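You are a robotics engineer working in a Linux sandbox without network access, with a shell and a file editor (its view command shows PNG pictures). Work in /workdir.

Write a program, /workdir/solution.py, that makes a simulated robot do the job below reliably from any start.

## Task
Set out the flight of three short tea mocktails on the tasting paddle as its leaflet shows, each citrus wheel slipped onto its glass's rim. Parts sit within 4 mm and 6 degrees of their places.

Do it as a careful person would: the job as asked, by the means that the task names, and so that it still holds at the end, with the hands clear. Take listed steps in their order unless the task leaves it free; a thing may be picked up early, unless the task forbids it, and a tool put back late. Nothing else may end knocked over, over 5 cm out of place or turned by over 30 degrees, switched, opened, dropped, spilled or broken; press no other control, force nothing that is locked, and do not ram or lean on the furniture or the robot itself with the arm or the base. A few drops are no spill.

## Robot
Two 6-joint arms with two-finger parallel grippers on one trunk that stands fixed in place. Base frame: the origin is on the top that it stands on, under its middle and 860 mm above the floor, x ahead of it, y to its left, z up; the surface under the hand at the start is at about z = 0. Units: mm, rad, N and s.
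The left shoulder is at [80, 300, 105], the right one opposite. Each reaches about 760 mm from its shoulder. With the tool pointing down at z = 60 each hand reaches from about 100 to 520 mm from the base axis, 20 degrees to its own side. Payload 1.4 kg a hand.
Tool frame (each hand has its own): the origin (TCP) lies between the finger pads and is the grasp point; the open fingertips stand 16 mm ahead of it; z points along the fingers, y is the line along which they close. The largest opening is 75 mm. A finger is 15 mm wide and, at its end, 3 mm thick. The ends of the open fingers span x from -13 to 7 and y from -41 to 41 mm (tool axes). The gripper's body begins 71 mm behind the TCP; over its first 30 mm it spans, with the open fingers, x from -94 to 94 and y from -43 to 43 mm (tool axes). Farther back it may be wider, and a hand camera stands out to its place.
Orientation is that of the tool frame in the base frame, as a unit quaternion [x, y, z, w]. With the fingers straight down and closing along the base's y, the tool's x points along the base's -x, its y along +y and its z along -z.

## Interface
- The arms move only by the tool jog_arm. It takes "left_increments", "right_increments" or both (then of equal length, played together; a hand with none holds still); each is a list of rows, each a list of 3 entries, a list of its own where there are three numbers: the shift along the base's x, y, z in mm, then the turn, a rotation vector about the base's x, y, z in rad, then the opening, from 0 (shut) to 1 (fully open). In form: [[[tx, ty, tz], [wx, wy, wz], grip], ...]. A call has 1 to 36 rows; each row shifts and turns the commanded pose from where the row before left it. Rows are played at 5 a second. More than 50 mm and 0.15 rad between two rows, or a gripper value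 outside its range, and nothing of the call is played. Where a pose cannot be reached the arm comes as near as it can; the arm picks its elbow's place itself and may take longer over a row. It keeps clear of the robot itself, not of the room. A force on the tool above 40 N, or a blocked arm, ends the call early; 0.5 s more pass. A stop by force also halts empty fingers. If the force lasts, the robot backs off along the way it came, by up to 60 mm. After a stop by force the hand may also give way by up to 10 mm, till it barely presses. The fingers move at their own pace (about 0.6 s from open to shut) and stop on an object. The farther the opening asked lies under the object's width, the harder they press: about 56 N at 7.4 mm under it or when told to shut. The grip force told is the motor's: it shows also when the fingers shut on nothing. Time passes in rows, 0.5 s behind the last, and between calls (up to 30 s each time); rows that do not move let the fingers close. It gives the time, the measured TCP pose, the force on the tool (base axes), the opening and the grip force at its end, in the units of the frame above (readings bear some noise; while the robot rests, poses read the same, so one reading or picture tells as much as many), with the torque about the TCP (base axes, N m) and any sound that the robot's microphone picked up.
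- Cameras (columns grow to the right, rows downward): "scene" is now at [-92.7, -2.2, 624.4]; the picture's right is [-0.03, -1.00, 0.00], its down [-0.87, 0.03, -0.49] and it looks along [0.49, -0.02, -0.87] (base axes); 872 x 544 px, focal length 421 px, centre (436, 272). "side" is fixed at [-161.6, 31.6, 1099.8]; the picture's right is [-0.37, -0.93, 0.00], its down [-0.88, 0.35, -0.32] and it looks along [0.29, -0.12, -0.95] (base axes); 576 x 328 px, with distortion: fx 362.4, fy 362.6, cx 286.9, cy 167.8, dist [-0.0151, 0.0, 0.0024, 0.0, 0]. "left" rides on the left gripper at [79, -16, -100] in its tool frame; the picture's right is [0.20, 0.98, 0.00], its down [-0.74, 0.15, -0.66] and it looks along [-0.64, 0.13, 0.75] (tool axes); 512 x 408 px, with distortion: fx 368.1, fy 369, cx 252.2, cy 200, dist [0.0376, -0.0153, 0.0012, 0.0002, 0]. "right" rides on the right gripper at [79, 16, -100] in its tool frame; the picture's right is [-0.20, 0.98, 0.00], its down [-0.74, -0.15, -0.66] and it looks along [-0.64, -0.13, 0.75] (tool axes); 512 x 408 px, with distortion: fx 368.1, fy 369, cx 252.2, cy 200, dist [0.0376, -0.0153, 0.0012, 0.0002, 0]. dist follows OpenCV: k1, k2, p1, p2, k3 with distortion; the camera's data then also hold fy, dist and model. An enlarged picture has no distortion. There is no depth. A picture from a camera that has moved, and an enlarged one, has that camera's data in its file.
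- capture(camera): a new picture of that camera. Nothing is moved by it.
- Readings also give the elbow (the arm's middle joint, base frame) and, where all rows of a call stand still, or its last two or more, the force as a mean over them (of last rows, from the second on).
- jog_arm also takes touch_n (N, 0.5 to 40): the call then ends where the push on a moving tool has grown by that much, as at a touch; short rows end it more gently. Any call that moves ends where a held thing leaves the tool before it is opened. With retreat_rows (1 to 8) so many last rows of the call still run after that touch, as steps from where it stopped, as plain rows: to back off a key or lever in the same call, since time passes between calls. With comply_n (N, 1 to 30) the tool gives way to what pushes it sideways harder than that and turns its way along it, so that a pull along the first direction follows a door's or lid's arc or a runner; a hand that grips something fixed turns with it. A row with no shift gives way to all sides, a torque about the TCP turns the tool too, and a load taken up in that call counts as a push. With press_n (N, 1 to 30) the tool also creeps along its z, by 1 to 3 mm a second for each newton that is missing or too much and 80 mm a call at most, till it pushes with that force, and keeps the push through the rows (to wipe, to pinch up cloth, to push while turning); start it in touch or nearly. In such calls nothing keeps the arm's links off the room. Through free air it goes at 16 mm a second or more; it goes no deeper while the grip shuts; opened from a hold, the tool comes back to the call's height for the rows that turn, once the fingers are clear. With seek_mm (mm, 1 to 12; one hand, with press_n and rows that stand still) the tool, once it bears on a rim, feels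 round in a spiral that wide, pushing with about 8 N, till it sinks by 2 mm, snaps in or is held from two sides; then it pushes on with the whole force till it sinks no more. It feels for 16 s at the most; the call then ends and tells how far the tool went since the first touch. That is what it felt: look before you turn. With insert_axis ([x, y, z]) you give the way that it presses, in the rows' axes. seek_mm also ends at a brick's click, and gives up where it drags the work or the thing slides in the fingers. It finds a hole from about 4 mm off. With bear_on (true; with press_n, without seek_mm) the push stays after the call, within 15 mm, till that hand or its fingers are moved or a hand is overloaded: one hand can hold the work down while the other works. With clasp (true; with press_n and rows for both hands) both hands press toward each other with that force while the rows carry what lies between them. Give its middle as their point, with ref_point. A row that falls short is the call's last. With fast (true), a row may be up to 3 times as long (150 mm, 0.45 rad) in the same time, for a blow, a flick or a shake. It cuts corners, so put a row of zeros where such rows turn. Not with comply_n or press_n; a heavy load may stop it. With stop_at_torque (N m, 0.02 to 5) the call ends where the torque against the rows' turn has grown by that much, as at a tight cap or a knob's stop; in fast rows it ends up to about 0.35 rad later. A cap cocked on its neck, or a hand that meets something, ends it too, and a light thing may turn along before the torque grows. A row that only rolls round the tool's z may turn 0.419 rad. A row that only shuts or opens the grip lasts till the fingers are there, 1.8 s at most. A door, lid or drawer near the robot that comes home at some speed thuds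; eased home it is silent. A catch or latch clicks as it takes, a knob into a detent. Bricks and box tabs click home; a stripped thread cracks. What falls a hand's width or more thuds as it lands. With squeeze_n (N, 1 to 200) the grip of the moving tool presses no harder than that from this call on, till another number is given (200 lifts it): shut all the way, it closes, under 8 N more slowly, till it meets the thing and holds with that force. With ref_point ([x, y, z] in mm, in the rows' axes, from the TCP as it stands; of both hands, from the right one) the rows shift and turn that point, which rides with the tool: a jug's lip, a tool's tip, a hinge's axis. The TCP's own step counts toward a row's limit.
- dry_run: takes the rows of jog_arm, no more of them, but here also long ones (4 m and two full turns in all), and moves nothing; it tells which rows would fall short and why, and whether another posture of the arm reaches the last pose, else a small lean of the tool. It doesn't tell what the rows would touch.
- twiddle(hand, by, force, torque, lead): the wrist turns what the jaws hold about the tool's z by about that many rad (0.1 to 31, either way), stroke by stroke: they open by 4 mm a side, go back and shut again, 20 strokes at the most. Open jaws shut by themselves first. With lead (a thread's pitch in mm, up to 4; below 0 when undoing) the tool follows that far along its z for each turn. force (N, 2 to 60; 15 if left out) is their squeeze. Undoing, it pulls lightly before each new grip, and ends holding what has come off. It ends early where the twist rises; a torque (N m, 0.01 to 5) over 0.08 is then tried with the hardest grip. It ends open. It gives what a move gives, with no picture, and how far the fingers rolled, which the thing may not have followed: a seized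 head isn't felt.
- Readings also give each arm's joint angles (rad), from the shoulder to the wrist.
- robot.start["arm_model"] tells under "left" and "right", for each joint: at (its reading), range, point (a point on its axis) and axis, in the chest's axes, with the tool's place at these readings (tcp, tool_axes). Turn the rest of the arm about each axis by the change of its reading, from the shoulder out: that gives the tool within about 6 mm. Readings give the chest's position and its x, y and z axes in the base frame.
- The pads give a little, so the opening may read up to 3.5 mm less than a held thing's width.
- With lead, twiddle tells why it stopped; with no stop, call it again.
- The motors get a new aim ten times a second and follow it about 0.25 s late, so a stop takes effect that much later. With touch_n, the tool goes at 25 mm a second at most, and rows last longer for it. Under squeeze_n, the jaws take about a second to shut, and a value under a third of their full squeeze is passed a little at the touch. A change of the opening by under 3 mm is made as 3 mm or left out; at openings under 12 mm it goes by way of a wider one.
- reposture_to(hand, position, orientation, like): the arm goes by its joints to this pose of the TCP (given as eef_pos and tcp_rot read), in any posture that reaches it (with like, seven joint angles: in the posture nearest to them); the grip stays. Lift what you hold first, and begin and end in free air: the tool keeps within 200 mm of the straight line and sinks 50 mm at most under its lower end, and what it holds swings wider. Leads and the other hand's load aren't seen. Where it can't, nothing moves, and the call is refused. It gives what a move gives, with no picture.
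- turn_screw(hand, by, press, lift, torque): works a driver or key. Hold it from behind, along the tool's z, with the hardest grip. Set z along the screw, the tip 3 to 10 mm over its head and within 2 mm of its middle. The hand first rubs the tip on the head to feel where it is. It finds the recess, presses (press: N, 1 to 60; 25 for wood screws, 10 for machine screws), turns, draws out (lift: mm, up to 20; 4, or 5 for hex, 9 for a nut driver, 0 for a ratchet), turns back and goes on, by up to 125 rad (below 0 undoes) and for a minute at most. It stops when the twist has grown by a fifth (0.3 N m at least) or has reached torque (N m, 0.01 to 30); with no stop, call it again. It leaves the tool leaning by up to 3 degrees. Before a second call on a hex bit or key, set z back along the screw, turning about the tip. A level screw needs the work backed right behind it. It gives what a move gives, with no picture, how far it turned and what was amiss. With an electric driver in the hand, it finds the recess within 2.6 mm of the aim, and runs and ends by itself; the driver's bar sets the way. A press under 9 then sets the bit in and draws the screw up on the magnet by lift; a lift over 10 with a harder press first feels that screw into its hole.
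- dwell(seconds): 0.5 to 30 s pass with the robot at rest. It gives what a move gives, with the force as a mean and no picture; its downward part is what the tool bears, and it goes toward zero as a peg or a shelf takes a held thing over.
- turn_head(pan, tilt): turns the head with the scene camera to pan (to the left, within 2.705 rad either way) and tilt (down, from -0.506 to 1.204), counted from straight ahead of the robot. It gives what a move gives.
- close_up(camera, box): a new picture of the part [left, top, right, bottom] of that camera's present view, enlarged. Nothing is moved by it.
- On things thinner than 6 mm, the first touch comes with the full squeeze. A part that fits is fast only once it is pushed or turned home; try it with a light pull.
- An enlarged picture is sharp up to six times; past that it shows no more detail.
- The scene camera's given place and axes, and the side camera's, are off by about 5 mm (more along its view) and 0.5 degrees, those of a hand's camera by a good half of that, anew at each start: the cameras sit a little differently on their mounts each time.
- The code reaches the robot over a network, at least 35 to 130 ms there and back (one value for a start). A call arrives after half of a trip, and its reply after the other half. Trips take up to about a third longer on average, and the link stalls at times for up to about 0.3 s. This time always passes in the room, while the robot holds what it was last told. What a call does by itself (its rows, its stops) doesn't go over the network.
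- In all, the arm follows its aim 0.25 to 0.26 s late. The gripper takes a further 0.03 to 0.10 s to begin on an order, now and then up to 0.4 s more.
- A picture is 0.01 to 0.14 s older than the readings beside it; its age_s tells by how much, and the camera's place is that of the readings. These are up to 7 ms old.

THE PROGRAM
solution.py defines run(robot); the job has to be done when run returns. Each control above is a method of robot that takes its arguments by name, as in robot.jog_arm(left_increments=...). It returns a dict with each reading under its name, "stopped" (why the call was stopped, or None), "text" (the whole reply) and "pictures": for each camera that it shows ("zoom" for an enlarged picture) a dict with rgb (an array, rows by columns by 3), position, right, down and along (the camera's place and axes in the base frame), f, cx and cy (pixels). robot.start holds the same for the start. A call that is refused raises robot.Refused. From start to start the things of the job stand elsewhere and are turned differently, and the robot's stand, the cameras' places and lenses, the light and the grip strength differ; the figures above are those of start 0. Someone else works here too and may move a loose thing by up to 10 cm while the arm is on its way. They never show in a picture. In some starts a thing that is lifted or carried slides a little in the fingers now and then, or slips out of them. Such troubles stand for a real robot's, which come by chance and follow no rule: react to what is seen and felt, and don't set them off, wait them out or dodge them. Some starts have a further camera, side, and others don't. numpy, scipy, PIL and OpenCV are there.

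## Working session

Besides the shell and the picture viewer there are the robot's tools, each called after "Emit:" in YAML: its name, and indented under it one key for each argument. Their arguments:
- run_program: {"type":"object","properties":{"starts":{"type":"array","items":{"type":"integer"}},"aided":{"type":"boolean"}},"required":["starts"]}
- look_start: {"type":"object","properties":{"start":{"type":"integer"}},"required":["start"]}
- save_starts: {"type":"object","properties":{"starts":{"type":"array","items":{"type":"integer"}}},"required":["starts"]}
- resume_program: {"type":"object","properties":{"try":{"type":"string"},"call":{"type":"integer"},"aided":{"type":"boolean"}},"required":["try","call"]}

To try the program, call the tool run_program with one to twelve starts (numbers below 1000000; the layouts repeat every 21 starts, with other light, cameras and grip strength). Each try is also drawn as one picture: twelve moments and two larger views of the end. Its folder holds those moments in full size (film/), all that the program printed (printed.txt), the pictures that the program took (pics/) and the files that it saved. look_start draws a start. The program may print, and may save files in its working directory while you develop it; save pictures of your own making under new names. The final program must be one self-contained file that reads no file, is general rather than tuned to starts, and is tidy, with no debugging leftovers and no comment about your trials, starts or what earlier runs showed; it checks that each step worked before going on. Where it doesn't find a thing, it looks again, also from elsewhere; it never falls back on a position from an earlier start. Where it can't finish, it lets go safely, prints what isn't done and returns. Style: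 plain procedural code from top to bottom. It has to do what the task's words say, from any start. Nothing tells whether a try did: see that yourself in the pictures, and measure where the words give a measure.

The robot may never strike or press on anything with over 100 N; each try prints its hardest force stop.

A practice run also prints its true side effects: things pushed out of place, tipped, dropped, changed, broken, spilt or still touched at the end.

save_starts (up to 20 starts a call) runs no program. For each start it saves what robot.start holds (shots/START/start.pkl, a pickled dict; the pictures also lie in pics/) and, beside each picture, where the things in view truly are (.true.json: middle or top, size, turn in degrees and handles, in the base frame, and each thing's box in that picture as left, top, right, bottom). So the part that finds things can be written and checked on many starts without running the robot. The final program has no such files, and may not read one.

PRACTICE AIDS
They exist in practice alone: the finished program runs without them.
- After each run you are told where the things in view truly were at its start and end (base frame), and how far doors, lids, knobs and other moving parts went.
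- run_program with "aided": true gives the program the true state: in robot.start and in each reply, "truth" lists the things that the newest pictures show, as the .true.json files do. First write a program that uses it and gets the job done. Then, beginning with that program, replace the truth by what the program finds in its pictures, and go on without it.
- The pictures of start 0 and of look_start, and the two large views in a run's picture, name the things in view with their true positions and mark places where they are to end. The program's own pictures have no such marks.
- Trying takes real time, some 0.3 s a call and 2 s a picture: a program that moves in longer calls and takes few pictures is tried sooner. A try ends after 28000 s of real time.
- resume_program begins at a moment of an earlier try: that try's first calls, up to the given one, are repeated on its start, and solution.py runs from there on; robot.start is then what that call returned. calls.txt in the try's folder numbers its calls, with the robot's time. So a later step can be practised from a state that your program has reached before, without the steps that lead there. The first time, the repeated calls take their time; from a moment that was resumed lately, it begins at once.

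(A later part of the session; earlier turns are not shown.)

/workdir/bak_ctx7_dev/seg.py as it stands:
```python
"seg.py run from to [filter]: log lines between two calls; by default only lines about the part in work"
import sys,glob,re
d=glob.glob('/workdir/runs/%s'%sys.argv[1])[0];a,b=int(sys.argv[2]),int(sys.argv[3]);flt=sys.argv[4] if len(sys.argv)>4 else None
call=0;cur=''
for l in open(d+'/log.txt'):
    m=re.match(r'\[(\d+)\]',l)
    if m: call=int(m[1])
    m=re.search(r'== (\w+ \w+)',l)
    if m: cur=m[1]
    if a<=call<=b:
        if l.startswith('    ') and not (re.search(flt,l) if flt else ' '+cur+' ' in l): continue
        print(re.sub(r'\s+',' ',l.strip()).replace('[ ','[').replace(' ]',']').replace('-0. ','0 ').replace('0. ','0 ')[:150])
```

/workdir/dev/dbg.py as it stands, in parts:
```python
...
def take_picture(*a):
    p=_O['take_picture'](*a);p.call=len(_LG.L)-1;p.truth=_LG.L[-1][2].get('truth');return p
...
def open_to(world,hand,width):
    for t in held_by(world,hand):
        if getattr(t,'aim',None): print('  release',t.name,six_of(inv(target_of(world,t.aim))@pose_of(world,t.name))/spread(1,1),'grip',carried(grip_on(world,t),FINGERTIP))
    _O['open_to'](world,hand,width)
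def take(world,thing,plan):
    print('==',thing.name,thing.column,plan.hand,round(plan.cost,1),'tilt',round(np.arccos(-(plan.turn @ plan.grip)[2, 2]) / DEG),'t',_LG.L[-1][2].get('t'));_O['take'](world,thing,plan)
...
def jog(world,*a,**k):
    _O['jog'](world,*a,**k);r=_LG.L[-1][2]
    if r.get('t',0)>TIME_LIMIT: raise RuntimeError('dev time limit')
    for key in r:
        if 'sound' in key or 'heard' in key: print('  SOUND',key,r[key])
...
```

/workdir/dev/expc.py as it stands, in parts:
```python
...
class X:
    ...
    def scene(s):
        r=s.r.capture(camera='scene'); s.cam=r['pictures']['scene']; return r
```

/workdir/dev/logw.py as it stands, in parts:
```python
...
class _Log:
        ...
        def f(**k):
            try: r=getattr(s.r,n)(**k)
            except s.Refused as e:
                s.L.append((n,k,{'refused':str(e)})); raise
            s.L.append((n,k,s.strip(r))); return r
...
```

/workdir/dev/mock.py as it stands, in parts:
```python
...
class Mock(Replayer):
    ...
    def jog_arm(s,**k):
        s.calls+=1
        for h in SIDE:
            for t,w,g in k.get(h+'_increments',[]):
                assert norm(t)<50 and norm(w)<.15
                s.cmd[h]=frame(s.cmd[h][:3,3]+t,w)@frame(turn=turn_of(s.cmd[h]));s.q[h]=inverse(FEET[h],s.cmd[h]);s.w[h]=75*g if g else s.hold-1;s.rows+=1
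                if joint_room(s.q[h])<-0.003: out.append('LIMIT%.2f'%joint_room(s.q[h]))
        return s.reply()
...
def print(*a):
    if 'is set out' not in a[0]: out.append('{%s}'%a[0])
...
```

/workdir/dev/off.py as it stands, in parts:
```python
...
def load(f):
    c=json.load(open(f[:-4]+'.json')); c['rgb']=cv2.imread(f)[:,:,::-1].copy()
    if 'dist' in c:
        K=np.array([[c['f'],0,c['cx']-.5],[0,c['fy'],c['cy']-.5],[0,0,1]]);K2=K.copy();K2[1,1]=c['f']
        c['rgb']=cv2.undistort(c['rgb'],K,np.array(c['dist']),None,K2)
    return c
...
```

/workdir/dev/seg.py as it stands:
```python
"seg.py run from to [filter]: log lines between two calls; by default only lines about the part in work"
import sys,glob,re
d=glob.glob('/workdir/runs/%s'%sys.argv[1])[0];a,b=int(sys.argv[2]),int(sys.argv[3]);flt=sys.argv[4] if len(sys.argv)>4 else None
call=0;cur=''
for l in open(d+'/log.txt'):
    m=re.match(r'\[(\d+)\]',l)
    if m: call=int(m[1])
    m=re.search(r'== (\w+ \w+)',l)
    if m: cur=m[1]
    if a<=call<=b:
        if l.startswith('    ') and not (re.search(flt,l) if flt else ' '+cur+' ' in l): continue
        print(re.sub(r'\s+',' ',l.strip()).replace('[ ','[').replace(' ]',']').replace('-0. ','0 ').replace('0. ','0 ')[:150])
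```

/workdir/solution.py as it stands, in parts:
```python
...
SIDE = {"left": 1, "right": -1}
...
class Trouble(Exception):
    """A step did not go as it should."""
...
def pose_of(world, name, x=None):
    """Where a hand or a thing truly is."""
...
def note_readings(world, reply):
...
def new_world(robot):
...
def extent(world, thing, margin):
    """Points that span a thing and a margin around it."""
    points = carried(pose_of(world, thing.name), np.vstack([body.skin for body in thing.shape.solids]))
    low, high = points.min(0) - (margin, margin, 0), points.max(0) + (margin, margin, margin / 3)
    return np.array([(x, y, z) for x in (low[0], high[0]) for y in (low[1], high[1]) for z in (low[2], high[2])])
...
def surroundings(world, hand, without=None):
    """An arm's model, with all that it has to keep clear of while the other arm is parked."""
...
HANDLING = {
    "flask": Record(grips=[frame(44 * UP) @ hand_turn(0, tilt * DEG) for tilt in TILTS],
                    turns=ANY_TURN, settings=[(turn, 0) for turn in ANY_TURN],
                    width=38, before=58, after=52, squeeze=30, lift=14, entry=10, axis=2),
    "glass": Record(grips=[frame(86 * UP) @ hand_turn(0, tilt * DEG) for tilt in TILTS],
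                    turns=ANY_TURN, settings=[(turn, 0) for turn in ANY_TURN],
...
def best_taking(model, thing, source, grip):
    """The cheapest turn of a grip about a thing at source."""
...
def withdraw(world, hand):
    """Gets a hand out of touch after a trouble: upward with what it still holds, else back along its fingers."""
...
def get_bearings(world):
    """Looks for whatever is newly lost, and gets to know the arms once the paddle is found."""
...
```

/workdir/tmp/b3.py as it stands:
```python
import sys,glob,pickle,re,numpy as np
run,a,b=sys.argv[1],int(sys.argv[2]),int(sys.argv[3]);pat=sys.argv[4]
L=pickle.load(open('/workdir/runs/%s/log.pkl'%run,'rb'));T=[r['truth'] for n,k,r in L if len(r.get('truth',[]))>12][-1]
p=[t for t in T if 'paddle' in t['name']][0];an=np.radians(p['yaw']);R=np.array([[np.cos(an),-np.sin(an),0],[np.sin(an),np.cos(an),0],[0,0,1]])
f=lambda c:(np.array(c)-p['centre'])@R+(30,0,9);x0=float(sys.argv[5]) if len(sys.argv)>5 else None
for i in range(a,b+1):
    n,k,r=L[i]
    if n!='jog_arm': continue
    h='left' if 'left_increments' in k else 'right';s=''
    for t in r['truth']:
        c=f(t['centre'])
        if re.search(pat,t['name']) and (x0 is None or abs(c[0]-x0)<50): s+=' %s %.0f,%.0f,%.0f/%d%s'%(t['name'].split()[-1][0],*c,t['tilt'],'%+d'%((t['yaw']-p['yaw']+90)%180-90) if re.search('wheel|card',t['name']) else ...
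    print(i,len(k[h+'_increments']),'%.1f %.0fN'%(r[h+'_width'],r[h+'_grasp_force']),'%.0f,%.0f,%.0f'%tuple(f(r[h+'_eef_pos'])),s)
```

```bash
cd /workdir; export OMP_NUM_THREADS=1 OPENBLAS_NUM_THREADS=1; python3 tmp/b1.py 023; python3 dev/judge.py 023 | grep -v "^  "
```

```text
_start1 1177 release 1176 yellow card ball [ 0. -2.] [ 9. -2.] wheel z 99.0 r 28.0 tilt 13 gtilt [0, 0, 0, 0, 0, 0, 1, 1, 0]
_start1 initial [2.0, 1.0, 1.0]
start11 initial [0.0, 0.0, 1.0]
start12 initial [1.0, 1.0, 1.0]
start13 initial [0.0, 1.0, 1.0]
start14 initial [1.0, 2.0, 10.0]
start15 1165 release 1164 yellow card ball [1. 0.] [9. 3.] wheel z 99.0 r 28.0 tilt 13 gtilt [0, 0, 0, 0, 0, 0, 1, 1, 0]
start15 initial [1.0, 1.0, 1.0]
start16 initial [1.0, 1.0, 1.0]
start17 865 release 829 lemon wheel ball [0. 1.] [ 1. -4.] wheel z 104.0 r 29.0 tilt 12 gtilt [0, 0, 0, 0, 0, 0, 1, 0, 0]
start17 initial [1.0, 1.0, 1.0]
start18 initial [0.0, 0.0, 1.0]
start19 initial [1.0, 0.0, 1.0]
start28 1039 release 1038 green card ball [1. 0.] [10. -1.] wheel z 98.0 r 28.0 tilt 13 gtilt [0, 0, 0, 0, 0, 0, 1, 1, 0]
start28 initial [2.0, 1.0, 1.0]
start29 initial [1.0, 1.0, 1.0]
1 f 1/0 2/0 2/0 | g 0/0 1/0 1/0 | b 1 9 0 | w 3/13-2 1/13-2 2/13-2 | c 1/0 1/0 1/0
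11 f 1/0 1/0 1/0 | g 1/0 1/0 1/0 | b 1 1 1 | w 1/13+3 1/10+3 2/13+2 | c 2/0 1/0 1/0
12 f 1/0 1/0 1/0 | g 1/0 2/0 1/0 | b 2 3 2 | w 1/13+3 1/13+3 1/14+2 | c 2/0 0/0 1/0
13 f 3/0 2/0 1/0 | g 2/0 1/0 1/0 | b 3 1 1 | w 3/14+0 2/14-2 1/13+0 | c 2/0 2/3 1/0
14 f 2/0 1/0 1/0 | g 1/0 1/0 2/0 | b 2 10 2 | w 2/13-1 1/14-1 3/13-1 | c 2/7 1/0 0/0
15 f 1/0 1/0 1/0 | g 0/0 1/0 0/0 | b 1 10 1 | w 0/13+3 2/13+0 1/13-1 | c 1/0 1/0 0/0
16 f 1/0 1/0 2/0 | g 1/0 1/0 2/0 | b 0 1 1 | w 1/13-3 1/14-1 3/14+0 | c 1/0 1/0 2/0
17 f 1/0 1/0 1/0 | g 1/0 1/0 1/0 | b 2 8 2 | w 1/13+2 1/13-2 1/14-4 | c 1/0 1/0 1/0
18 f 1/0 2/0 1/0 | g 2/0 0/0 1/0 | b 2 0 1 | w 1/13+2 3/14+1 1/13+0 | c 2/0 1/0 1/0
19 f 1/0 1/0 2/0 | g 1/0 0/0 2/0 | b 2 2 2 | w 1/14+4 1/13-3 1/14+0 | c 1/0 1/0 1/0
28 f 2/0 2/0 1/0 | g 0/0 1/0 1/0 | b 1 1 10 | w 1/13+1 1/13+1 1/13-4 | c 2/0 1/0 1/0
29 f 1/0 1/0 1/0 | g 1/0 0/0 0/0 | b 1 1 1 | w 2/13-1 1/13+1 2/14-5 | c 1/0 1/0 1/0
```

```bash
cd /workdir; for d in runs/023_start*; do echo -n "$(basename $d | sed 's/_start/:/') "; awk '/release/{k=($3=="glass"||$3=="ball")?$3:$4; sub(/.*grip \[/,""); sub(/\]/,""); printf "%s%.0f ", substr(k,1,1), $3}' $d/log.txt; echo; done; python3 dev/judge.py 023 | grep -B1 "^  " | cut -c1-110 | grep -v "^--" | sed 's/ f [0-9].*//'
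```

```text
023:1 f27 f28 f26 g68 g70 g80 b-8 b-8 b-8 w7 w8 w7 c32 c30 c32 
023:11 f31 f27 f27 g69 g69 g69 b-10 b-10 b-8 w9 w7 w6 c34 c33 c32 
023:12 f26 f29 f27 g66 g68 g69 b-9 b-10 b-9 w7 w8 w7 c33 c33 c34 
023:13 f27 f29 f26 g71 g69 g74 b-8 b-7 b-10 w8 w7 w8 c32 c32 c33 
023:14 f27 f28 f28 g74 g69 g68 b-8 b-12 b-8 w10 w9 w8 c33 c32 c32 c33 
023:15 f28 f29 f27 g69 g68 g71 b-9 b-8 b-8 w9 w8 w7 c32 c24 c31 
023:16 f29 f29 f29 g73 g70 g70 b-7 b-8 b-8 w6 w11 w11 c32 c34 c33 
023:17 f27 f28 f30 g69 g69 g71 b-8 b-8 b-7 w8 w6 w5 w7 c31 c30 c31 
023:18 f30 f28 f25 g68 g70 g70 b-8 b-8 b-9 w7 w7 w7 c31 c31 c31 
023:19 f32 f30 f28 g70 g69 g69 b-8 b-8 b-8 w10 w10 w8 c34 c33 c33 
023:28 f28 f25 f26 f26 g70 g68 g70 b-9 b-9 b-7 w8 w5 w6 c32 c33 c32 
023:29 f29 f28 f27 g72 g70 g70 b-8 b-9 b-6 w16 w8 w7 c32 c33 c33 
1
      [110] Trying again: the lemon wheel is not where it was.
      [416] Trying again: the glass 5 has slid in the fingers.
      [1064] Trying again: the red card did not go in.
11
      [29] Trying again: the paddle is not where it was.
      [1102] Trying again: the yellow card has slid in the fingers.
12
      [27] Trying again: the paddle is not where it was.
      [728] The ball 15 cannot be made out on its place, nor anywhere else.
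      [1202] The ball 14 cannot be made out on its place, nor anywhere else.
13
      [143] Trying again: the right arm was stopped: stopped in row 4 (right hand): the held thing left the to
      [151] Trying again: the yellow flask has slid in the fingers.
      [153] The yellow flask has slipped out of the fingers.
      [317] Trying again: the glass 5 is not where it was.
14
      [1030] The yellow card does not sit right; setting it again.
15
      [732] Trying again: the orange wheel did not go in.
17
      [682] The ball 16 cannot be made out on its place, nor anywhere else.
      [840] The lemon wheel does not sit right; setting it again.
28
      [748] The ball 16 cannot be made out on its place, nor anywhere else.
      [1214] The ball 16 cannot be made out on its place, nor anywhere else.
29
      [722] Trying again: the orange wheel has slid in the fingers.
```

```bash
cd /workdir; export OMP_NUM_THREADS=1 OPENBLAS_NUM_THREADS=1; python3 tmp/b3.py 023_start29 706 732 'orange' | cut -c1-100; python3 dev/seg.py 023_start29 712 734; echo; python3 tmp/b3.py 023_start11 1085 1112 'yellow card' | cut -c1-100;  python3 dev/seg.py 023_start11 1090 1115
```

```text
706 1 25.5 0N 326,65,56  w 317,63,27/0+8
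707 1 25.5 0N 326,65,52  w 317,63,27/0+8
708 6 3.8 6N 326,67,51  w 318,64,28/0+8
709 1 3.8 7N 326,68,55  w 318,65,31/0+7
710 1 3.8 7N 326,68,58  w 318,65,34/0+7
711 1 3.8 7N 327,67,62  w 318,65,37/0+7
712 1 3.8 7N 326,66,65  w 317,63,41/0+7
713 1 3.8 7N 326,67,69  w 318,64,45/0+7
714 1 3.8 7N 326,67,74  w 318,65,50/0+7
715 1 3.8 7N 326,68,79  w 318,65,55/0+7
716 1 3.8 7N 326,68,81  w 318,65,57/0+7
717 4 3.8 8N 326,68,81  w 318,65,58/0+7
719 36 3.8 7N 39,35,177  w 41,41,144/11-52
720 15 3.8 8N -64,-28,168  w -62,-21,133/13-2
723 4 3.8 7N -64,-28,168  w -62,-21,133/13-2
725 6 3.8 7N -67,-23,179  w -66,-15,144/14+2
728 1 3.8 7N -67,-26,178  w -65,-18,143/13+2
729 1 3.8 7N -66,-25,176  w -65,-18,141/13+2
730 1 3.8 7N -66,-26,175  w -64,-18,140/12+2
731 1 3.8 7N -66,-25,174  w -64,-17,139/12+2
732 1 3.8 7N -66,-25,172  w -63,-18,137/12+2
[716] glide 0.3 0.9 in 8
r orange wheel 0.50/30 [0.4 -0.5 0.8 -0.3 -0.5 0.3] err [-5.1 -4.8 -0.9] tilt 0/0.7
[720] travel right [309.2 -28.7 163.6] miss [-2.4 -1.6 0.8]
r orange wheel NO 0.25/30 [0.5 0.5 -0.5 0.5 -0.5 -0.2] err [-2.7 -5. 9.7] tilt 13/13.1
s orange wheel 0.42/143 [-0.9 0.8 -8.5 0.8 -0.4 0.4] err [-3.5 -3.9 1.2] tilt 13/13.5
[722] WIDE orange wheel True 0.25 0.42 0.46 0.48 0.52 0.43 [-0.1 0 -1.6 -0.8 -1.3 -2.2] err [-3.2 -4. 0.1] tilt 13/14.8
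[722] Trying again: the orange wheel has slid in the fingers.
r orange wheel 0.37/33 [-0.2 -0.2 -0.3 -0.3 0.4 -0.1] err [-3. -4.1 -0.2] tilt 13/14.4
[725] travel right [314. -24.8 174.] miss [1.4 2.3 1.6]
r orange wheel 0.50/33 [0.6 0 -0.2 0 -0.8 0.1] err [-3.3 -2.8 -1.4] tilt 14/15.9
s orange wheel 0.46/141 [-1. 0.3 2.1 -0.1 0.1 0.2] err [-3.6 -4.3 0.3] tilt 14/15.8

1085 1 19.6 0N 149,117,70 
1086 1 19.6 0N 147,116,67 
1087 1 19.6 0N 146,117,64 
1088 1 19.6 0N 144,116,59 
1089 1 19.6 0N 141,117,56 
1090 1 19.6 0N 141,118,54 
1091 6 1.1 35N 142,117,50 
1092 1 1.1 35N 140,119,54 
1093 1 1.1 35N 141,119,56 
1094 1 1.1 35N 141,118,59 
1095 1 1.1 35N 143,117,64 
1096 1 1.1 35N 142,118,68 
1097 4 1.1 35N 142,117,68 
1099 36 1.1 35N 49,-145,255 
1100 13 1.1 35N 31,-68,89 
1103 4 1.1 35N 30,-67,89 
1105 1 1.1 35N 28,-67,92 
1106 1 1.1 35N 29,-67,93 
1107 1 1.1 34N 30,-67,96 
1108 1 1.1 35N 31,-68,100 
1109 1 1.1 35N 31,-67,104 
1110 1 1.1 35N 31,-67,109 
1111 1 1.1 35N 32,-68,114 
1112 1 1.1 35N 31,-67,119 
[1090] glide -0.2 0.4 in 6
[1091] shut 1.1 34.6
[1096] glide 0.5 0.3 in 5
r yellow card 0.61/41 [-2.8 0.2 1.8 0.1 2.6 -0.4] err [-2.3 -0.1 -1.7] tilt 0/2.5
[1100] travel right [246.8 70.6 83.3] miss [-0.6 -2.1 2.9]
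r yellow card 0.42/42 [3.9 0 -2.2 0.3 -3.9 0.8] err [-3.7 -0.4 -0.2] tilt 12/4.5
s yellow card 0.52/73 [3.8 -0.3 0.2 0 -5.7 -0.] err [-3.9 -2.3 0.1] tilt 12/10.1
[1102] WIDE yellow card True 0.42 0.52 0.61 0.67 0.71 0.57 [0.4 0.1 -0.1 0.1 -1.1 0.3] err [-3.8 -2.1 0.1] tilt 12/11.1
[1102] Trying again: the yellow card has slid in the fingers.
r yellow card 0.72/42 [-0.1 0 0 -0.2 0.6 -0.3] err [-3.5 -1.8 -0.] tilt 12/10.5
[1112] glide -0.2 0.8 in 8
[1113] travel right [245.7 67.1 75.3] miss [-0.9 -4.7 -2.1]
r yellow card 0.59/42 [0.3 0 -0.3 0.1 -0.3 0.] err [-3. -1.6 0.] tilt 4/3.6
s yellow card 0.71/71 [-0.1 0 0.4 0.1 -0.5 0.] err [-3.1 -1.3 0.4] tilt 4/4.0
```

```bash
cd /workdir; cat > tmp/g1.py <<'E'
import pickle,sys,glob,numpy as np,collections
D=collections.defaultdict(list)
for d in glob.glob('runs/023_start*'):
    L=pickle.load(open(d+'/log.pkl','rb'));last={'left':1,'right':1}
    for i,(n,k,r) in enumerate(L):
        if n!='jog_arm': continue
        h='left' if 'left_increments' in k else 'right';g=k[h+'_increments'][0][2]
        if abs(g-last[h])>1e-6:
            D[round(last[h]*75),round(g*75),k.get('squeeze_n'),len(k[h+'_increments'])].append((r['t']-L[i-1][2].get('t',np.nan),r[h+'_width'],r[h+'_grasp_force']))
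        last[h]=g
np.set_printoptions(precision=1,suppress=True,linewidth=200)
for k in sorted(D,key=str):
    a=np.array(D[k]);
    if len(a)>8: print(k,len(a),'dt',np.nanpercentile(a[:,0],[0,50,100]),'w',np.percentile(a[:,1],[0,50,100]),'F',np.percentile(a[:,2],[0,50,100]))
print(np.array(D[26,0,5,6]).T)
print(np.array(D[20,0,15,6]).T)
E
python3 tmp/g1.py; python3 - <<'E'
import json,glob
for t in json.load(open(sorted(glob.glob('/workdir/shots/0/pics/*scene.true.json')+glob.glob('/workdir/shots/0/*scene*.true.json'))[0])):
    if isinstance(t,dict) and ('card' in t['name'] or 'wheel' in t['name']): print(t)
E
```

```text
(0, 20, None, 3) 37 dt [nan nan nan] w [19.4 19.9 20.6] F [0.  0.  0.2]
(0, 35, None, 3) 36 dt [nan nan nan] w [33.9 34.8 35. ] F [0.  0.1 0.2]
(0, 52, None, 3) 37 dt [nan nan nan] w [51.6 51.8 52.1] F [0.  0.1 0.2]
(0, 6, None, 3) 37 dt [nan nan nan] w [5.3 6.2 6.9] F [0.  0.1 0.2]
(0, 72, None, 3) 36 dt [nan nan nan] w [71.4 72.  72.6] F [0.  0.1 0.2]
(20, 0, 15, 6) 37 dt [2.5 2.6 2.8] w [0.6 1.1 1.6] F [11.2 31.6 57.6]
(20, 26, None, 3) 20 dt [1.2 1.4 1.5] w [25.5 25.9 26.6] F [0.  0.1 0.1]
(26, 0, 5, 6) 37 dt [2.9 3.  3.6] w [2.8 4.6 5.9] F [3.6 5.8 9.5]
(35, 26, None, 3) 12 dt [1.3 1.4 1.6] w [25.5 26.  26.6] F [0.  0.1 0.1]
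(35, 44, None, 3) 17 dt [1.2 1.2 1.2] w [43.6 43.8 44.2] F [0.  0.  0.2]
(44, 0, 12, 6) 36 dt [2.6 2.8 3.2] w [28.7 28.8 29.1] F [ 7.5 12.6 16.3]
(52, 58, None, 3) 21 dt [nan nan nan] w [57.6 57.8 57.9] F [0.  0.1 0.2]
(58, 0, 30, 6) 38 dt [2.5 2.7 3. ] w [36.7 36.9 37.1] F [26.2 28.4 31.2]
(6, 20, None, 3) 14 dt [1.4 1.4 1.4] w [19.6 19.9 20.6] F [0.  0.  0.2]
(72, 44, None, 3) 15 dt [2.2 2.8 3.3] w [43.  43.9 45.5] F [0.  0.  0.1]
(72, 75, None, 3) 20 dt [nan nan nan] w [72.6 74.8 75.2] F [0.  0.1 0.1]
(75, 0, 20, 6) 36 dt [2.8 3.  3.7] w [55.2 55.9 56.3] F [15.9 16.9 19.4]
(75, 58, None, 3) 16 dt [1.2 1.4 2.4] w [57.9 58.  58.1] F [0.  0.1 0.1]
[[3.  3.  3.  3.2 3.  3.  3.1 3.  3.  3.1 3.6 3.2 3.  3.  2.9 2.9 2.9 3.  2.9 3.2 3.  3.3 3.  3.  3.1 3.  3.5 3.  3.5 3.2 3.  3.2 3.  3.  3.2 2.9 3. ]
 [3.5 5.8 3.2 3.5 5.5 5.7 4.  5.6 3.6 5.8 2.8 2.8 4.3 4.6 5.5 5.9 5.9 3.6 5.5 3.4 5.6 5.8 3.7 5.5 5.8 3.8 3.1 5.6 3.1 3.6 5.6 4.1 3.4 5.5 3.4 5.3 5.7]
 [5.3 3.8 5.6 5.6 7.  4.3 4.7 4.1 5.8 4.9 7.1 8.4 4.2 5.8 9.5 3.6 3.9 6.  6.3 5.6 6.8 5.3 4.7 8.4 4.6 6.4 7.2 9.1 6.  5.9 7.1 5.5 6.  8.6 6.  7.2 4.7]]
[[ 2.6  2.8  2.6  2.6  2.8  2.6  2.6  2.7  2.6  2.6  2.6  2.6  2.8  2.8  2.6  2.6  2.5  2.6  2.5  2.7  2.8  2.7  2.7  2.5  2.6  2.6  2.6  2.7  2.7  2.6  2.6  2.6  2.6  2.7  2.6  2.6  2.7]
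 [ 1.2  1.4  1.2  0.9  0.9  1.1  1.1  1.2  0.8  1.2  1.   1.4  1.2  0.9  0.9  1.1  1.3  0.9  1.4  1.1  0.6  1.1  0.9  0.7  1.2  1.4  1.   1.   1.6  1.3  1.1  1.2  1.4  1.2  0.8  1.1  1.1]
 [22.5 17.7 32.3 52.  57.  33.5 33.2 26.4 28.9 26.5 50.5 18.  29.6 34.6 51.2 34.6 19.9 32.3 16.5 30.3 57.6 34.  32.2 57.  29.2 19.2 34.  26.5 11.2 23.1 37.  18.3 19.1 35.1 55.2 31.6 22.2]]
numpy/lib/_nanfunctions_impl.py:1406: RuntimeWarning: All-NaN slice encountered
  return _nanquantile_unchecked(
```

```bash
cd /workdir; cat dev/build.sh; cat > dev/exp11.py <<'E'

def _cycle(world,hand,asked,back,sq):
    for a in np.atleast_1d(asked):
        t0=_LG.L[-1][2].get('t',np.nan);world.arms[hand].grip=float(a)/75;jog(world,hand,[],4,squeeze_n=sq);r=_LG.L[-1][2]
    s='%s: %.1f/%.1f(%.1fs)'%(asked,r[hand+'_width'],r[hand+'_grasp_force'],r['t']-t0)
    jog(world,hand,[],3);r=_LG.L[-1][2];s+=' %.1f/%.1f'%(r[hand+'_width'],r[hand+'_grasp_force'])
    world.arms[hand].grip=back/75;t0=r['t'];jog(world,hand,[],1);r=_LG.L[-1][2];print('EXP',s,'open %s %.1f(%.1fs)'%(back,r[hand+'_width'],r['t']-t0))
    if back<19: open_to(world,hand,20)
def run(robot):
    world=new_world(robot);get_bearings(world)
    plans={'orange wheel':[(a,26,5) for a in [5,5,5,4.5,4.5,4.5,4,4,4,3,3,3,5]],'lemon wheel':[(a,26,5) for a in [4.5]*6+[0]*3+[4.5]],'lime wheel':[(a,26,5) for a in [(9,4.5)]*4+[(8,3)]*3+[(7,0)]*3+[4.5]],
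       'red card':[(a,b,15) for a,b in [(0,6),(0,5),(0,4.5),(0,4),(0,8),(0,14),(0.5,6),(0.5,5),(1,6),(1,5)]]}
    for name,seq in plans.items():
        thing=world.things[name]
        def shut_(world,hand,squeeze):
            for a,b,sq in seq: _cycle(world,hand,a,b,sq)
            raise Trouble('done')
        globals()['shut']=shut_
        plan=min([best_taking(surroundings(world,h,thing),thing,pose_of(world,name),g) for h in SIDE for g in HANDLING[thing.kind].grips],key=lambda p:p.cost)
        thing.column=0
        try: take(world,thing,plan)
        except Trouble as t: print(t)
        withdraw(world,plan.hand)
E
cat dev/p[0-9]_*.py dev/dbg.py dev/exp11.py dev/logw.py > solution.py; python3 -c "import ast;ast.parse(open('solution.py').read())"
```

```text
#!/bin/bash
# build.sh [extra python line]: dev build of solution.py
cd /workdir; cat dev/p[0-9]_*.py dev/dbg.py > solution.py; echo "$1" >> solution.py; cat dev/logw.py >> solution.py; python3 -m py_compile solution.py && echo built
```

Emit:
run_program:
  starts: [17,0,29]
  aided: true

```text
start 17: the program ran to its end; ended at 262 s after 150 calls; force stops 0; side effects: none; picture: runs/024_start17/film.png
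truly, at the start (base frame, mm): tasting paddle middle [289.0, -25.0, 9.0], turned -88.0 degrees; small tulip glass middle [264.0, 445.0, 45.0], turned -172.0 degrees; ice ball middle [168.0, 294.0, 15.0], turned -95.0 degrees; orange wheel middle [374.0, -289.0, 27.0], turned -94.0 degrees; red mocktail flask middle [408.0, -427.0, 49.0], turned 149.0 degrees; red name card middle [459.0, -18.0, 26.0], turned -90.0 degrees; small tulip glass middle [313.0, 263.0, 45.0], turned 84.0 degrees; ice ball middle [383.0, 384.0, 15.0], turned 147.0 degrees; lemon wheel middle [258.0, -281.0, 27.0], turned -94.0 degrees; yellow mocktail flask middle [418.0, -196.0, 49.0], turned 153.0 degrees; yellow name card middle [459.0, -94.0, 26.0], turned -90.0 degrees; small tulip glass middle [149.0, 94.0, 45.0], turned 131.0 degrees; ice ball middle [445.0, 176.0, 15.0], turned -175.0 degrees; lime wheel middle [316.0, -285.0, 27.0], turned -94.0 degrees; green mocktail flask middle [232.0, -391.0, 49.0], turned 40.0 degrees; green name card middle [459.0, 58.0, 26.0], turned -90.0 degrees
truly, at the end (base frame, mm): tasting paddle middle [289.0, -25.0, 9.0], turned -88.0 degrees; small tulip glass middle [264.0, 445.0, 45.0], turned -172.0 degrees; ice ball middle [168.0, 294.0, 15.0], turned -95.0 degrees; orange wheel middle [365.0, -463.0, 21.0], turned 86.0 degrees; red mocktail flask middle [408.0, -427.0, 49.0], turned 149.0 degrees; red name card middle [458.0, -16.0, 26.0], turned -91.0 degrees; small tulip glass middle [313.0, 263.0, 45.0], turned 84.0 degrees; ice ball middle [383.0, 384.0, 15.0], turned 147.0 degrees; lemon wheel middle [258.0, -281.0, 27.0], turned -94.0 degrees; yellow mocktail flask middle [418.0, -196.0, 49.0], turned 153.0 degrees; yellow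 name card middle [458.0, -94.0, 26.0], turned -91.0 degrees; small tulip glass middle [149.0, 94.0, 45.0], turned 131.0 degrees; ice ball middle [445.0, 176.0, 15.0], turned -175.0 degrees; lime wheel middle [316.0, -286.0, 27.0], turned -94.0 degrees; green mocktail flask middle [232.0, -391.0, 49.0], turned 40.0 degrees; green name card middle [459.0, 58.0, 26.0], turned -90.0 degrees

start 0: the program ran to its end; ended at 317 s after 201 calls; force stops 0; side effects: none; picture: runs/024_start0/film.png
truly, at the start (base frame, mm): tasting paddle middle [332.0, -9.0, 9.0], turned -92.0 degrees; small tulip glass middle [400.0, 229.0, 45.0], turned -12.0 degrees; ice ball middle [319.0, 243.0, 15.0], turned 102.0 degrees; orange wheel middle [335.0, -280.0, 27.0], turned -88.0 degrees; red mocktail flask middle [66.0, -104.0, 49.0], turned 22.0 degrees; red name card middle [460.0, 15.0, 26.0], turned -90.0 degrees; small tulip glass middle [317.0, 351.0, 45.0], turned -83.0 degrees; ice ball middle [382.0, 454.0, 15.0], turned -25.0 degrees; lemon wheel middle [219.0, -285.0, 27.0], turned -88.0 degrees; yellow mocktail flask middle [268.0, -449.0, 49.0], turned 3.0 degrees; yellow name card middle [459.0, -61.0, 26.0], turned -90.0 degrees; small tulip glass middle [398.0, 318.0, 45.0], turned -80.0 degrees; ice ball middle [107.0, 103.0, 15.0], turned 100.0 degrees; lime wheel middle [277.0, -283.0, 27.0], turned -88.0 degrees; green mocktail flask middle [446.0, -297.0, 49.0], turned 177.0 degrees; green name card middle [460.0, 91.0, 26.0], turned -90.0 degrees
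truly, at the end (base frame, mm): tasting paddle middle [332.0, -9.0, 9.0], turned -92.0 degrees; small tulip glass middle [400.0, 229.0, 45.0], turned -12.0 degrees; ice ball middle [319.0, 243.0, 15.0], turned 102.0 degrees; orange wheel middle [338.0, -281.0, 27.0], turned -88.0 degrees; red mocktail flask middle [66.0, -104.0, 49.0], turned 22.0 degrees; red name card middle [458.0, 16.0, 25.0], turned -90.0 degrees; small tulip glass middle [317.0, 351.0, 45.0], turned -83.0 degrees; ice ball middle [382.0, 454.0, 15.0], turned -25.0 degrees; lemon wheel middle [219.0, -285.0, 27.0], turned -88.0 degrees; yellow mocktail flask middle [268.0, -449.0, 49.0], turned 3.0 degrees; yellow name card middle [461.0, -61.0, 26.0], turned -90.0 degrees; small tulip glass middle [398.0, 318.0, 45.0], turned -80.0 degrees; ice ball middle [107.0, 103.0, 15.0], turned 100.0 degrees; lime wheel middle [280.0, -282.0, 27.0], turned -88.0 degrees; green mocktail flask middle [446.0, -297.0, 49.0], turned 177.0 degrees; green name card middle [462.0, 91.0, 26.0], turned -90.0 degrees

start 29: the program ran to its end; ended at 271 s after 176 calls; force stops 0; side effects: none; picture: runs/024_start29/film.png
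truly, at the start (base frame, mm): tasting paddle middle [331.0, -111.0, 9.0], turned -91.0 degrees; small tulip glass middle [447.0, 134.0, 45.0], turned -141.0 degrees; ice ball middle [86.0, -13.0, 15.0], turned 3.0 degrees; orange wheel middle [389.0, -399.0, 27.0], turned -83.0 degrees; red mocktail flask middle [164.0, -189.0, 49.0], turned 81.0 degrees; red name card middle [456.0, -163.0, 26.0], turned -91.0 degrees; small tulip glass middle [331.0, 316.0, 45.0], turned 88.0 degrees; ice ball middle [343.0, 249.0, 15.0], turned 146.0 degrees; lemon wheel middle [274.0, -414.0, 27.0], turned -83.0 degrees; yellow mocktail flask middle [201.0, -494.0, 49.0], turned -119.0 degrees; yellow name card middle [454.0, -239.0, 26.0], turned -91.0 degrees; small tulip glass middle [413.0, 262.0, 45.0], turned 170.0 degrees; ice ball middle [208.0, -70.0, 15.0], turned -111.0 degrees; lime wheel middle [331.0, -407.0, 27.0], turned -83.0 degrees; green mocktail flask middle [355.0, -528.0, 49.0], turned -2.0 degrees; green name card middle [458.0, -87.0, 26.0], turned -91.0 degrees
truly, at the end (base frame, mm): tasting paddle middle [331.0, -111.0, 9.0], turned -91.0 degrees; small tulip glass middle [447.0, 134.0, 45.0], turned -141.0 degrees; ice ball middle [86.0, -13.0, 15.0], turned 3.0 degrees; orange wheel middle [374.0, -260.0, 21.0], turned -84.0 degrees; red mocktail flask middle [164.0, -189.0, 49.0], turned 81.0 degrees; red name card middle [457.0, -162.0, 26.0], turned -92.0 degrees; small tulip glass middle [331.0, 316.0, 45.0], turned 88.0 degrees; ice ball middle [343.0, 249.0, 15.0], turned 146.0 degrees; lemon wheel middle [274.0, -414.0, 27.0], turned -83.0 degrees; yellow mocktail flask middle [201.0, -494.0, 49.0], turned -119.0 degrees; yellow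 name card middle [455.0, -239.0, 26.0], turned -92.0 degrees; small tulip glass middle [413.0, 262.0, 45.0], turned 170.0 degrees; ice ball middle [208.0, -70.0, 15.0], turned -111.0 degrees; lime wheel middle [332.0, -407.0, 27.0], turned -82.0 degrees; green mocktail flask middle [355.0, -528.0, 49.0], turned -2.0 degrees; green name card middle [459.0, -87.0, 26.0], turned -92.0 degrees
```

```bash
cd /workdir; for s in 17 0 29; do echo "--- $s"; grep -E "EXP|==|held up|not where|stopped|SOUND" runs/024_start$s/log.txt | cut -c1-100; done | awk '{printf "%s\n",$0}' | sed 's/EXP //; s/open //' | paste - - | column -t -s$'\t' | cut -c1-170
```

```text
bash: column: command not found
```

```bash
cd /workdir; for s in 17 0 29; do echo "--- $s"; grep -E "EXP|==|held up|not where|stopped|SOUND" runs/024_start$s/log.txt | cut -c1-100 | sed 's/EXP //; s/open //' | paste - - ; done | cut -c1-170
```

```text
--- 17
[33] == orange wheel 0 right 1.7 tilt 10 t None	[55] 5: 5.4/13.1(2.7s) 5.4/12.2 26 26.4(1.0s)
[58] 5: 5.8/4.5(2.7s) 5.8/4.7 26 25.7(1.0s)	[61] 5: 5.4/12.4(2.7s) 5.4/12.9 26 26.4(1.0s)
[64] 4.5: 5.8/3.8(2.7s) 5.8/4.0 26 25.7(1.0s)	[65] the right arm was stopped: stopped in row 4 (right hand): the held thing left the tool; the com
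[73] == lemon wheel 0 right 1.4 tilt 10 t 157.1	[77] the lime wheel is not where it was
[77] == lime wheel 0 right 1.6 tilt 10 t None	[81] the orange wheel is not where it was
[81] == red card 0 right 0.7 tilt 20 t None	[104] 0: 1.0/50.8(2.2s) 1.0/50.6 6 5.8(1.0s)
[108] 0: 1.1/28.6(2.2s) 1.1/28.8 5 4.3(0.8s)	[112] 0: 1.3/21.1(2.4s) 1.3/21.9 4.5 4.6(1.3s)
[116] 0: 1.0/50.8(2.4s) 1.0/51.2 4 3.8(1.4s)	[120] 0: 1.1/28.5(2.2s) 1.1/27.9 8 8.3(1.0s)
[124] 0: 1.3/21.3(2.4s) 1.3/21.3 14 14.3(1.1s)	[128] 0.5: 1.4/20.2(2.3s) 1.4/20.1 6 6.7(0.9s)
[132] 0.5: 1.2/26.4(2.3s) 1.2/26.5 5 4.3(1.4s)	[136] 1: 1.0/51.5(2.3s) 1.0/50.9 6 5.8(1.0s)
[140] 1: 1.2/24.4(2.3s) 1.2/24.3 5 4.4(1.4s)	
--- 0
[33] == orange wheel 0 right 1.5 tilt 10 t None	[56] 5: 5.3/0.0(2.7s) 5.3/0.1 26 26.3(1.1s)
[59] 5: 4.5/0.2(2.6s) 4.5/0.0 26 25.6(1.1s)	[62] 5: 4.5/1.9(2.6s) 4.5/1.5 26 25.6(1.1s)
[65] 4.5: 4.5/0.6(2.6s) 4.5/0.6 26 25.6(1.1s)	[68] 4.5: 4.5/1.1(2.7s) 4.5/0.1 26 25.6(1.0s)
[71] 4.5: 4.5/1.7(2.7s) 4.5/2.3 26 25.6(1.0s)	[74] 4: 4.2/10.2(2.7s) 4.2/10.3 26 26.3(1.1s)
[77] 4: 3.6/3.4(2.9s) 3.6/3.4 26 25.7(1.0s)	[80] 4: 3.6/3.7(2.7s) 3.6/4.3 26 25.6(1.1s)
[83] 3: 3.5/6.8(2.8s) 3.5/6.6 26 26.5(1.1s)	[86] 3: 3.6/0.0(2.7s) 3.6/0.1 26 25.7(1.0s)
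[89] 3: 3.2/3.4(2.7s) 3.2/3.2 26 26.3(1.0s)	[92] 5: 4.7/0.0(2.6s) 4.7/0.1 26 25.7(1.1s)
[100] == lemon wheel 0 right 1.3 tilt 10 t 193.6	[104] the orange wheel is not where it was
[104] == lime wheel 0 right 1.5 tilt 10 t None	[124] the right arm was stopped: stopped in row 4 (right hand): the held thing left the tool; the co
[132] == red card 0 right 0.6 tilt 20 t 227.3	[155] 0: 1.2/28.0(2.4s) 1.0/28.0 6 6.2(0.8s)
[159] 0: 1.3/24.4(2.3s) 1.3/24.5 5 4.5(1.3s)	[163] 0: 1.0/38.4(2.2s) 1.0/37.8 4.5 4.0(1.4s)
[167] 0: 1.2/28.8(2.3s) 1.2/28.7 4 4.4(0.8s)	[171] 0: 1.3/18.5(2.3s) 1.3/19.3 8 8.7(1.1s)
[175] 0: 1.2/37.0(2.3s) 1.2/36.4 14 14.2(1.0s)	[179] 0.5: 1.3/25.4(2.3s) 1.3/24.9 6 6.5(1.1s)
[183] 0.5: 1.6/21.3(2.3s) 1.6/20.6 5 4.9(0.9s)	[187] 1: 1.0/30.5(2.3s) 1.0/30.2 6 6.2(1.1s)
[191] 1: 1.4/23.4(2.3s) 1.4/23.9 5 4.8(1.3s)	
--- 29
[32] == orange wheel 0 right 1.5 tilt 10 t None	[54] 5: 5.6/7.0(2.6s) 5.6/6.7 26 25.5(0.9s)
[57] 5: 5.9/3.8(2.4s) 5.9/3.9 26 25.9(0.9s)	[60] 5: 5.6/11.6(2.6s) 5.6/11.7 26 26.6(1.0s)
[63] 4.5: 5.6/4.6(2.6s) 5.6/4.8 26 25.5(0.9s)	[64] the right arm was stopped: stopped in row 4 (right hand): the held thing left the tool; the com
[72] == lemon wheel 0 right 1.3 tilt 10 t 148.4	[76] the orange wheel is not where it was
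[76] == lime wheel 0 right 2.1 tilt 10 t None	[99] the right arm was stopped: stopped in row 4 (right hand): the held thing left the tool; the com
[107] == red card 0 right 0.6 tilt 10 t 186.9	[131] 0: 1.0/57.1(2.4s) 1.0/57.4 6 5.9(0.9s)
[135] 0: 1.0/34.3(2.2s) 1.0/34.5 5 4.2(1.3s)	[139] 0: 1.0/27.6(2.3s) 1.0/27.3 4.5 4.2(1.3s)
[143] 0: 1.0/23.2(2.4s) 1.0/23.2 4 4.5(1.3s)	[147] 0: 1.4/20.2(2.2s) 1.4/20.5 8 8.8(0.8s)
[151] 0: 1.0/38.2(2.2s) 1.0/38.2 14 14.0(0.9s)	[155] 0.5: 1.0/28.5(2.1s) 1.0/28.4 6 6.3(0.9s)
[159] 0.5: 1.0/23.2(2.4s) 1.0/23.8 5 4.5(0.8s)	[163] 1: 1.4/19.8(2.1s) 1.4/20.0 6 6.6(0.9s)
[167] 1: 1.0/35.4(2.2s) 1.0/35.3 5 4.2(0.7s)	
```

```bash
cd /workdir; cat > tmp/g2.py <<'E'
import pickle,sys,numpy as np
run,a,b,pat=sys.argv[1],int(sys.argv[2]),int(sys.argv[3]),sys.argv[4]
L=pickle.load(open('runs/%s/log.pkl'%run,'rb'))
for i in range(a,b+1):
    n,k,r=L[i]
    if n!='jog_arm': continue
    h='left' if 'left_increments' in k else 'right'
    t=[t for t in r['truth'] if pat in t['name']]
    print(i,len(k[h+'_increments']),'%.1f'%(k[h+'_increments'][0][2]*75),r['t'],r[h+'_width'],r[h+'_grasp_force'],r[h+'_eef_pos'],t and (t[0]['centre'],t[0]['tilt'],t[0]['yaw']),(r['stopped'] or '')[:200])
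E
python3 tmp/g2.py 024_start17 52 70 orange; python3 tmp/g2.py 024_start0 52 64 orange;  python3 tmp/g2.py 024_start0 120 126 lime
```

```text
52 1 26.0 128.0 25.7 0.1 [376.9, -289.3, 52.3] ([374.0, -289.0, 27.0], 0, -94.0) 
53 4 5.0 130.7 5.4 13.1 [377.3, -288.3, 51.4] ([375.0, -289.0, 27.0], 1, -94.0) 
54 3 5.0 131.9 5.4 12.2 [377.3, -288.2, 51.4] ([375.0, -289.0, 27.0], 1, -94.0) 
55 1 26.0 132.9 26.4 0.0 [377.6, -288.3, 51.3] ([375.0, -289.0, 27.0], 0, -94.0) 
56 4 5.0 135.6 5.8 4.5 [376.9, -288.1, 50.3] ([375.0, -288.0, 27.0], 0, -94.0) 
57 3 5.0 136.9 5.8 4.7 [376.9, -288.6, 50.3] ([375.0, -288.0, 27.0], 0, -94.0) 
58 1 26.0 137.9 25.7 0.2 [377.0, -288.2, 50.2] ([375.0, -288.0, 27.0], 0, -94.0) 
59 4 5.0 140.6 5.4 12.4 [377.1, -288.2, 50.3] ([375.0, -288.0, 27.0], 0, -94.0) 
60 3 5.0 141.8 5.4 12.9 [377.1, -288.2, 50.3] ([375.0, -288.0, 27.0], 0, -94.0) 
61 1 26.0 142.8 26.4 0.0 [377.2, -288.6, 50.3] ([375.0, -288.0, 27.0], 0, -94.0) 
62 4 4.5 145.5 5.8 3.8 [377.3, -288.6, 50.4] ([375.0, -288.0, 27.0], 1, -94.0) 
63 3 4.5 146.8 5.8 4.0 [377.3, -288.6, 50.5] ([375.0, -288.0, 27.0], 1, -94.0) 
64 1 26.0 147.8 25.7 0.1 [377.9, -288.2, 50.8] ([375.0, -288.0, 27.0], 0, -94.0) 
65 4 4.5 150.1 4.3 3.6 [378.7, -289.0, 51.3] ([377.0, -288.0, 27.0], 2, -93.0) stopped in row 4 (right hand): the held thing left the tool; the commanded pose is now the measured one
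66 1 4.5 151.0 4.4 4.3 [378.8, -290.1, 55.2] ([377.0, -289.0, 30.0], 2, -93.0) 
67 1 4.5 151.8 4.4 4.1 [379.0, -290.2, 59.2] ([377.0, -289.0, 35.0], 2, -93.0) 
68 1 4.5 152.7 4.6 4.1 [378.4, -290.9, 62.5] ([376.0, -289.0, 38.0], 2, -94.0) 
69 1 4.5 153.7 4.6 5.0 [378.3, -291.6, 67.0] ([376.0, -290.0, 42.0], 2, -94.0) 
70 1 4.5 154.5 4.6 5.2 [379.6, -292.0, 72.8] ([378.0, -291.0, 48.0], 2, -94.0) 
52 1 26.0 120.6 26.3 0.0 [335.9, -274.4, 54.4] ([335.0, -280.0, 27.0], 0, -88.0) 
53 1 26.0 121.4 26.3 0.0 [336.9, -273.8, 52.9] ([335.0, -280.0, 27.0], 0, -88.0) 
54 4 5.0 124.1 5.3 0.0 [338.4, -274.9, 52.4] ([339.0, -280.0, 27.0], 0, -88.0) 
55 3 5.0 125.3 5.3 0.1 [338.4, -274.9, 52.4] ([339.0, -280.0, 27.0], 0, -88.0) 
56 1 26.0 126.4 26.3 0.1 [338.2, -273.2, 52.2] ([339.0, -280.0, 27.0], 0, -88.0) 
57 4 5.0 129.0 4.5 0.2 [337.9, -274.8, 52.1] ([338.0, -280.0, 27.0], 0, -88.0) 
58 3 5.0 130.3 4.5 0.0 [337.9, -274.8, 52.1] ([338.0, -280.0, 27.0], 0, -88.0) 
59 1 26.0 131.4 25.6 0.1 [338.0, -274.9, 52.0] ([338.0, -280.0, 27.0], 0, -88.0) 
60 4 5.0 134.0 4.5 1.9 [338.4, -274.9, 52.1] ([338.0, -280.0, 27.0], 0, -88.0) 
61 3 5.0 135.3 4.5 1.5 [338.3, -274.8, 52.2] ([338.0, -280.0, 27.0], 0, -88.0) 
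62 1 26.0 136.4 25.6 0.1 [338.1, -273.7, 52.0] ([338.0, -280.0, 27.0], 0, -88.0) 
63 4 4.5 139.0 4.5 0.6 [338.2, -274.8, 52.2] ([338.0, -280.0, 27.0], 0, -88.0) 
64 3 4.5 140.3 4.5 0.6 [338.2, -274.8, 52.2] ([338.0, -280.0, 27.0], 0, -88.0) 
120 1 26.0 214.3 25.7 0.1 [276.8, -274.2, 59.9] ([277.0, -283.0, 27.0], 0, -88.0) 
121 1 26.0 215.2 25.7 0.1 [277.8, -274.4, 56.6] ([277.0, -283.0, 27.0], 0, -88.0) 
122 1 26.0 216.1 25.7 0.1 [278.2, -274.8, 52.4] ([277.0, -283.0, 27.0], 0, -88.0) 
123 4 9.0 218.4 9.4 0.1 [278.3, -274.4, 51.5] ([277.0, -283.0, 27.0], 0, -88.0) 
124 4 4.5 220.4 5.1 0.0 [278.6, -274.0, 51.3] ([279.0, -283.0, 27.0], 0, -88.0) stopped in row 4 (right hand): the held thing left the tool; the commanded pose is now the measured one
125 1 4.5 221.3 5.1 0.1 [279.5, -273.0, 54.4] ([280.0, -282.0, 27.0], 0, -88.0) 
126 1 4.5 222.1 5.1 0.2 [279.1, -272.1, 58.6] ([280.0, -282.0, 27.0], 0, -88.0) 
```

```bash
cd /workdir
cat > dev/exp12.py <<'E'

_S=[([0],5),([5],5),([18,13,9,5],200),([18,13,9,4.4],200),([0],2),([0],9),([18,13,9,3.6],200),([3],3),([4],2)]
def _raw(world,hand,ws,**k):
    r=world.robot.jog_arm(**{hand+'_increments':[[[0,0,0],[0,0,0],w/75] for w in ws]},**k);note_readings(world,r);world.arms[hand].grip=ws[-1]/75;return r
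def run(robot):
    world=new_world(robot);get_bearings(world)
    first={17:0,0:3,29:6,12:4,13:7,16:1}[min({17:289.-25j,0:332-9j,29:331-111j,12:_P12,13:_P13,16:_P16}.items(),key=lambda kv:abs(kv[1]-complex(*[t for t in robot.start['truth'] if 'paddle' in t['name']][0]['centre'][:2])))[0]]
    for k,name in enumerate(('orange wheel','lemon wheel','lime wheel')):
        thing=world.things[name];ws,sq=_S[(first+k)%9]
        def shut_(world,hand,squeeze):
            s=''
            for _ in range(7):
                t0=_LG.L[-1][2]['t'];w0=world.arms[hand].width;r=_raw(world,hand,ws+ws[-1:]*3,squeeze_n=sq)
                s+=' %.1f>%.1f/%.0f(%.1f)%s'%(w0,r[hand+'_width'],r[hand+'_grasp_force'],r['t']-t0,'!' if r['stopped'] else '')
                _raw(world,hand,[26]*2)
            print('EXP',ws,sq,s);take_picture(world,hand,extent(world,thing,5))
            raise Trouble('done')
        globals()['shut']=shut_
        plan=min([best_taking(surroundings(world,h,thing),thing,pose_of(world,name),g) for h in SIDE for g in HANDLING[thing.kind].grips],key=lambda p:p.cost)
        thing.column=0
        try: take(world,thing,plan)
        except Trouble as t: print(t)
        withdraw(world,plan.hand)
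E
python3 - <<'E' > tmp/pp.py
import pickle
for s in (12,13,16):
    L=pickle.load(open('/workdir/runs/023_start%d/log.pkl'%s,'rb'));c=[t for t in L[0][2]['truth'] if 'paddle' in t['name']][0]['centre'];print('_P%d=complex(%s,%s)'%(s,c[0],c[1]))
E
cat tmp/pp.py; cat dev/p[0-9]_*.py dev/dbg.py tmp/pp.py dev/exp12.py dev/logw.py > solution.py; python3 -c "import ast;ast.parse(open('solution.py').read())"
```

```text
_P12=complex(304.0,-24.0)
_P13=complex(298.0,-55.0)
_P16=complex(321.0,-106.0)
```

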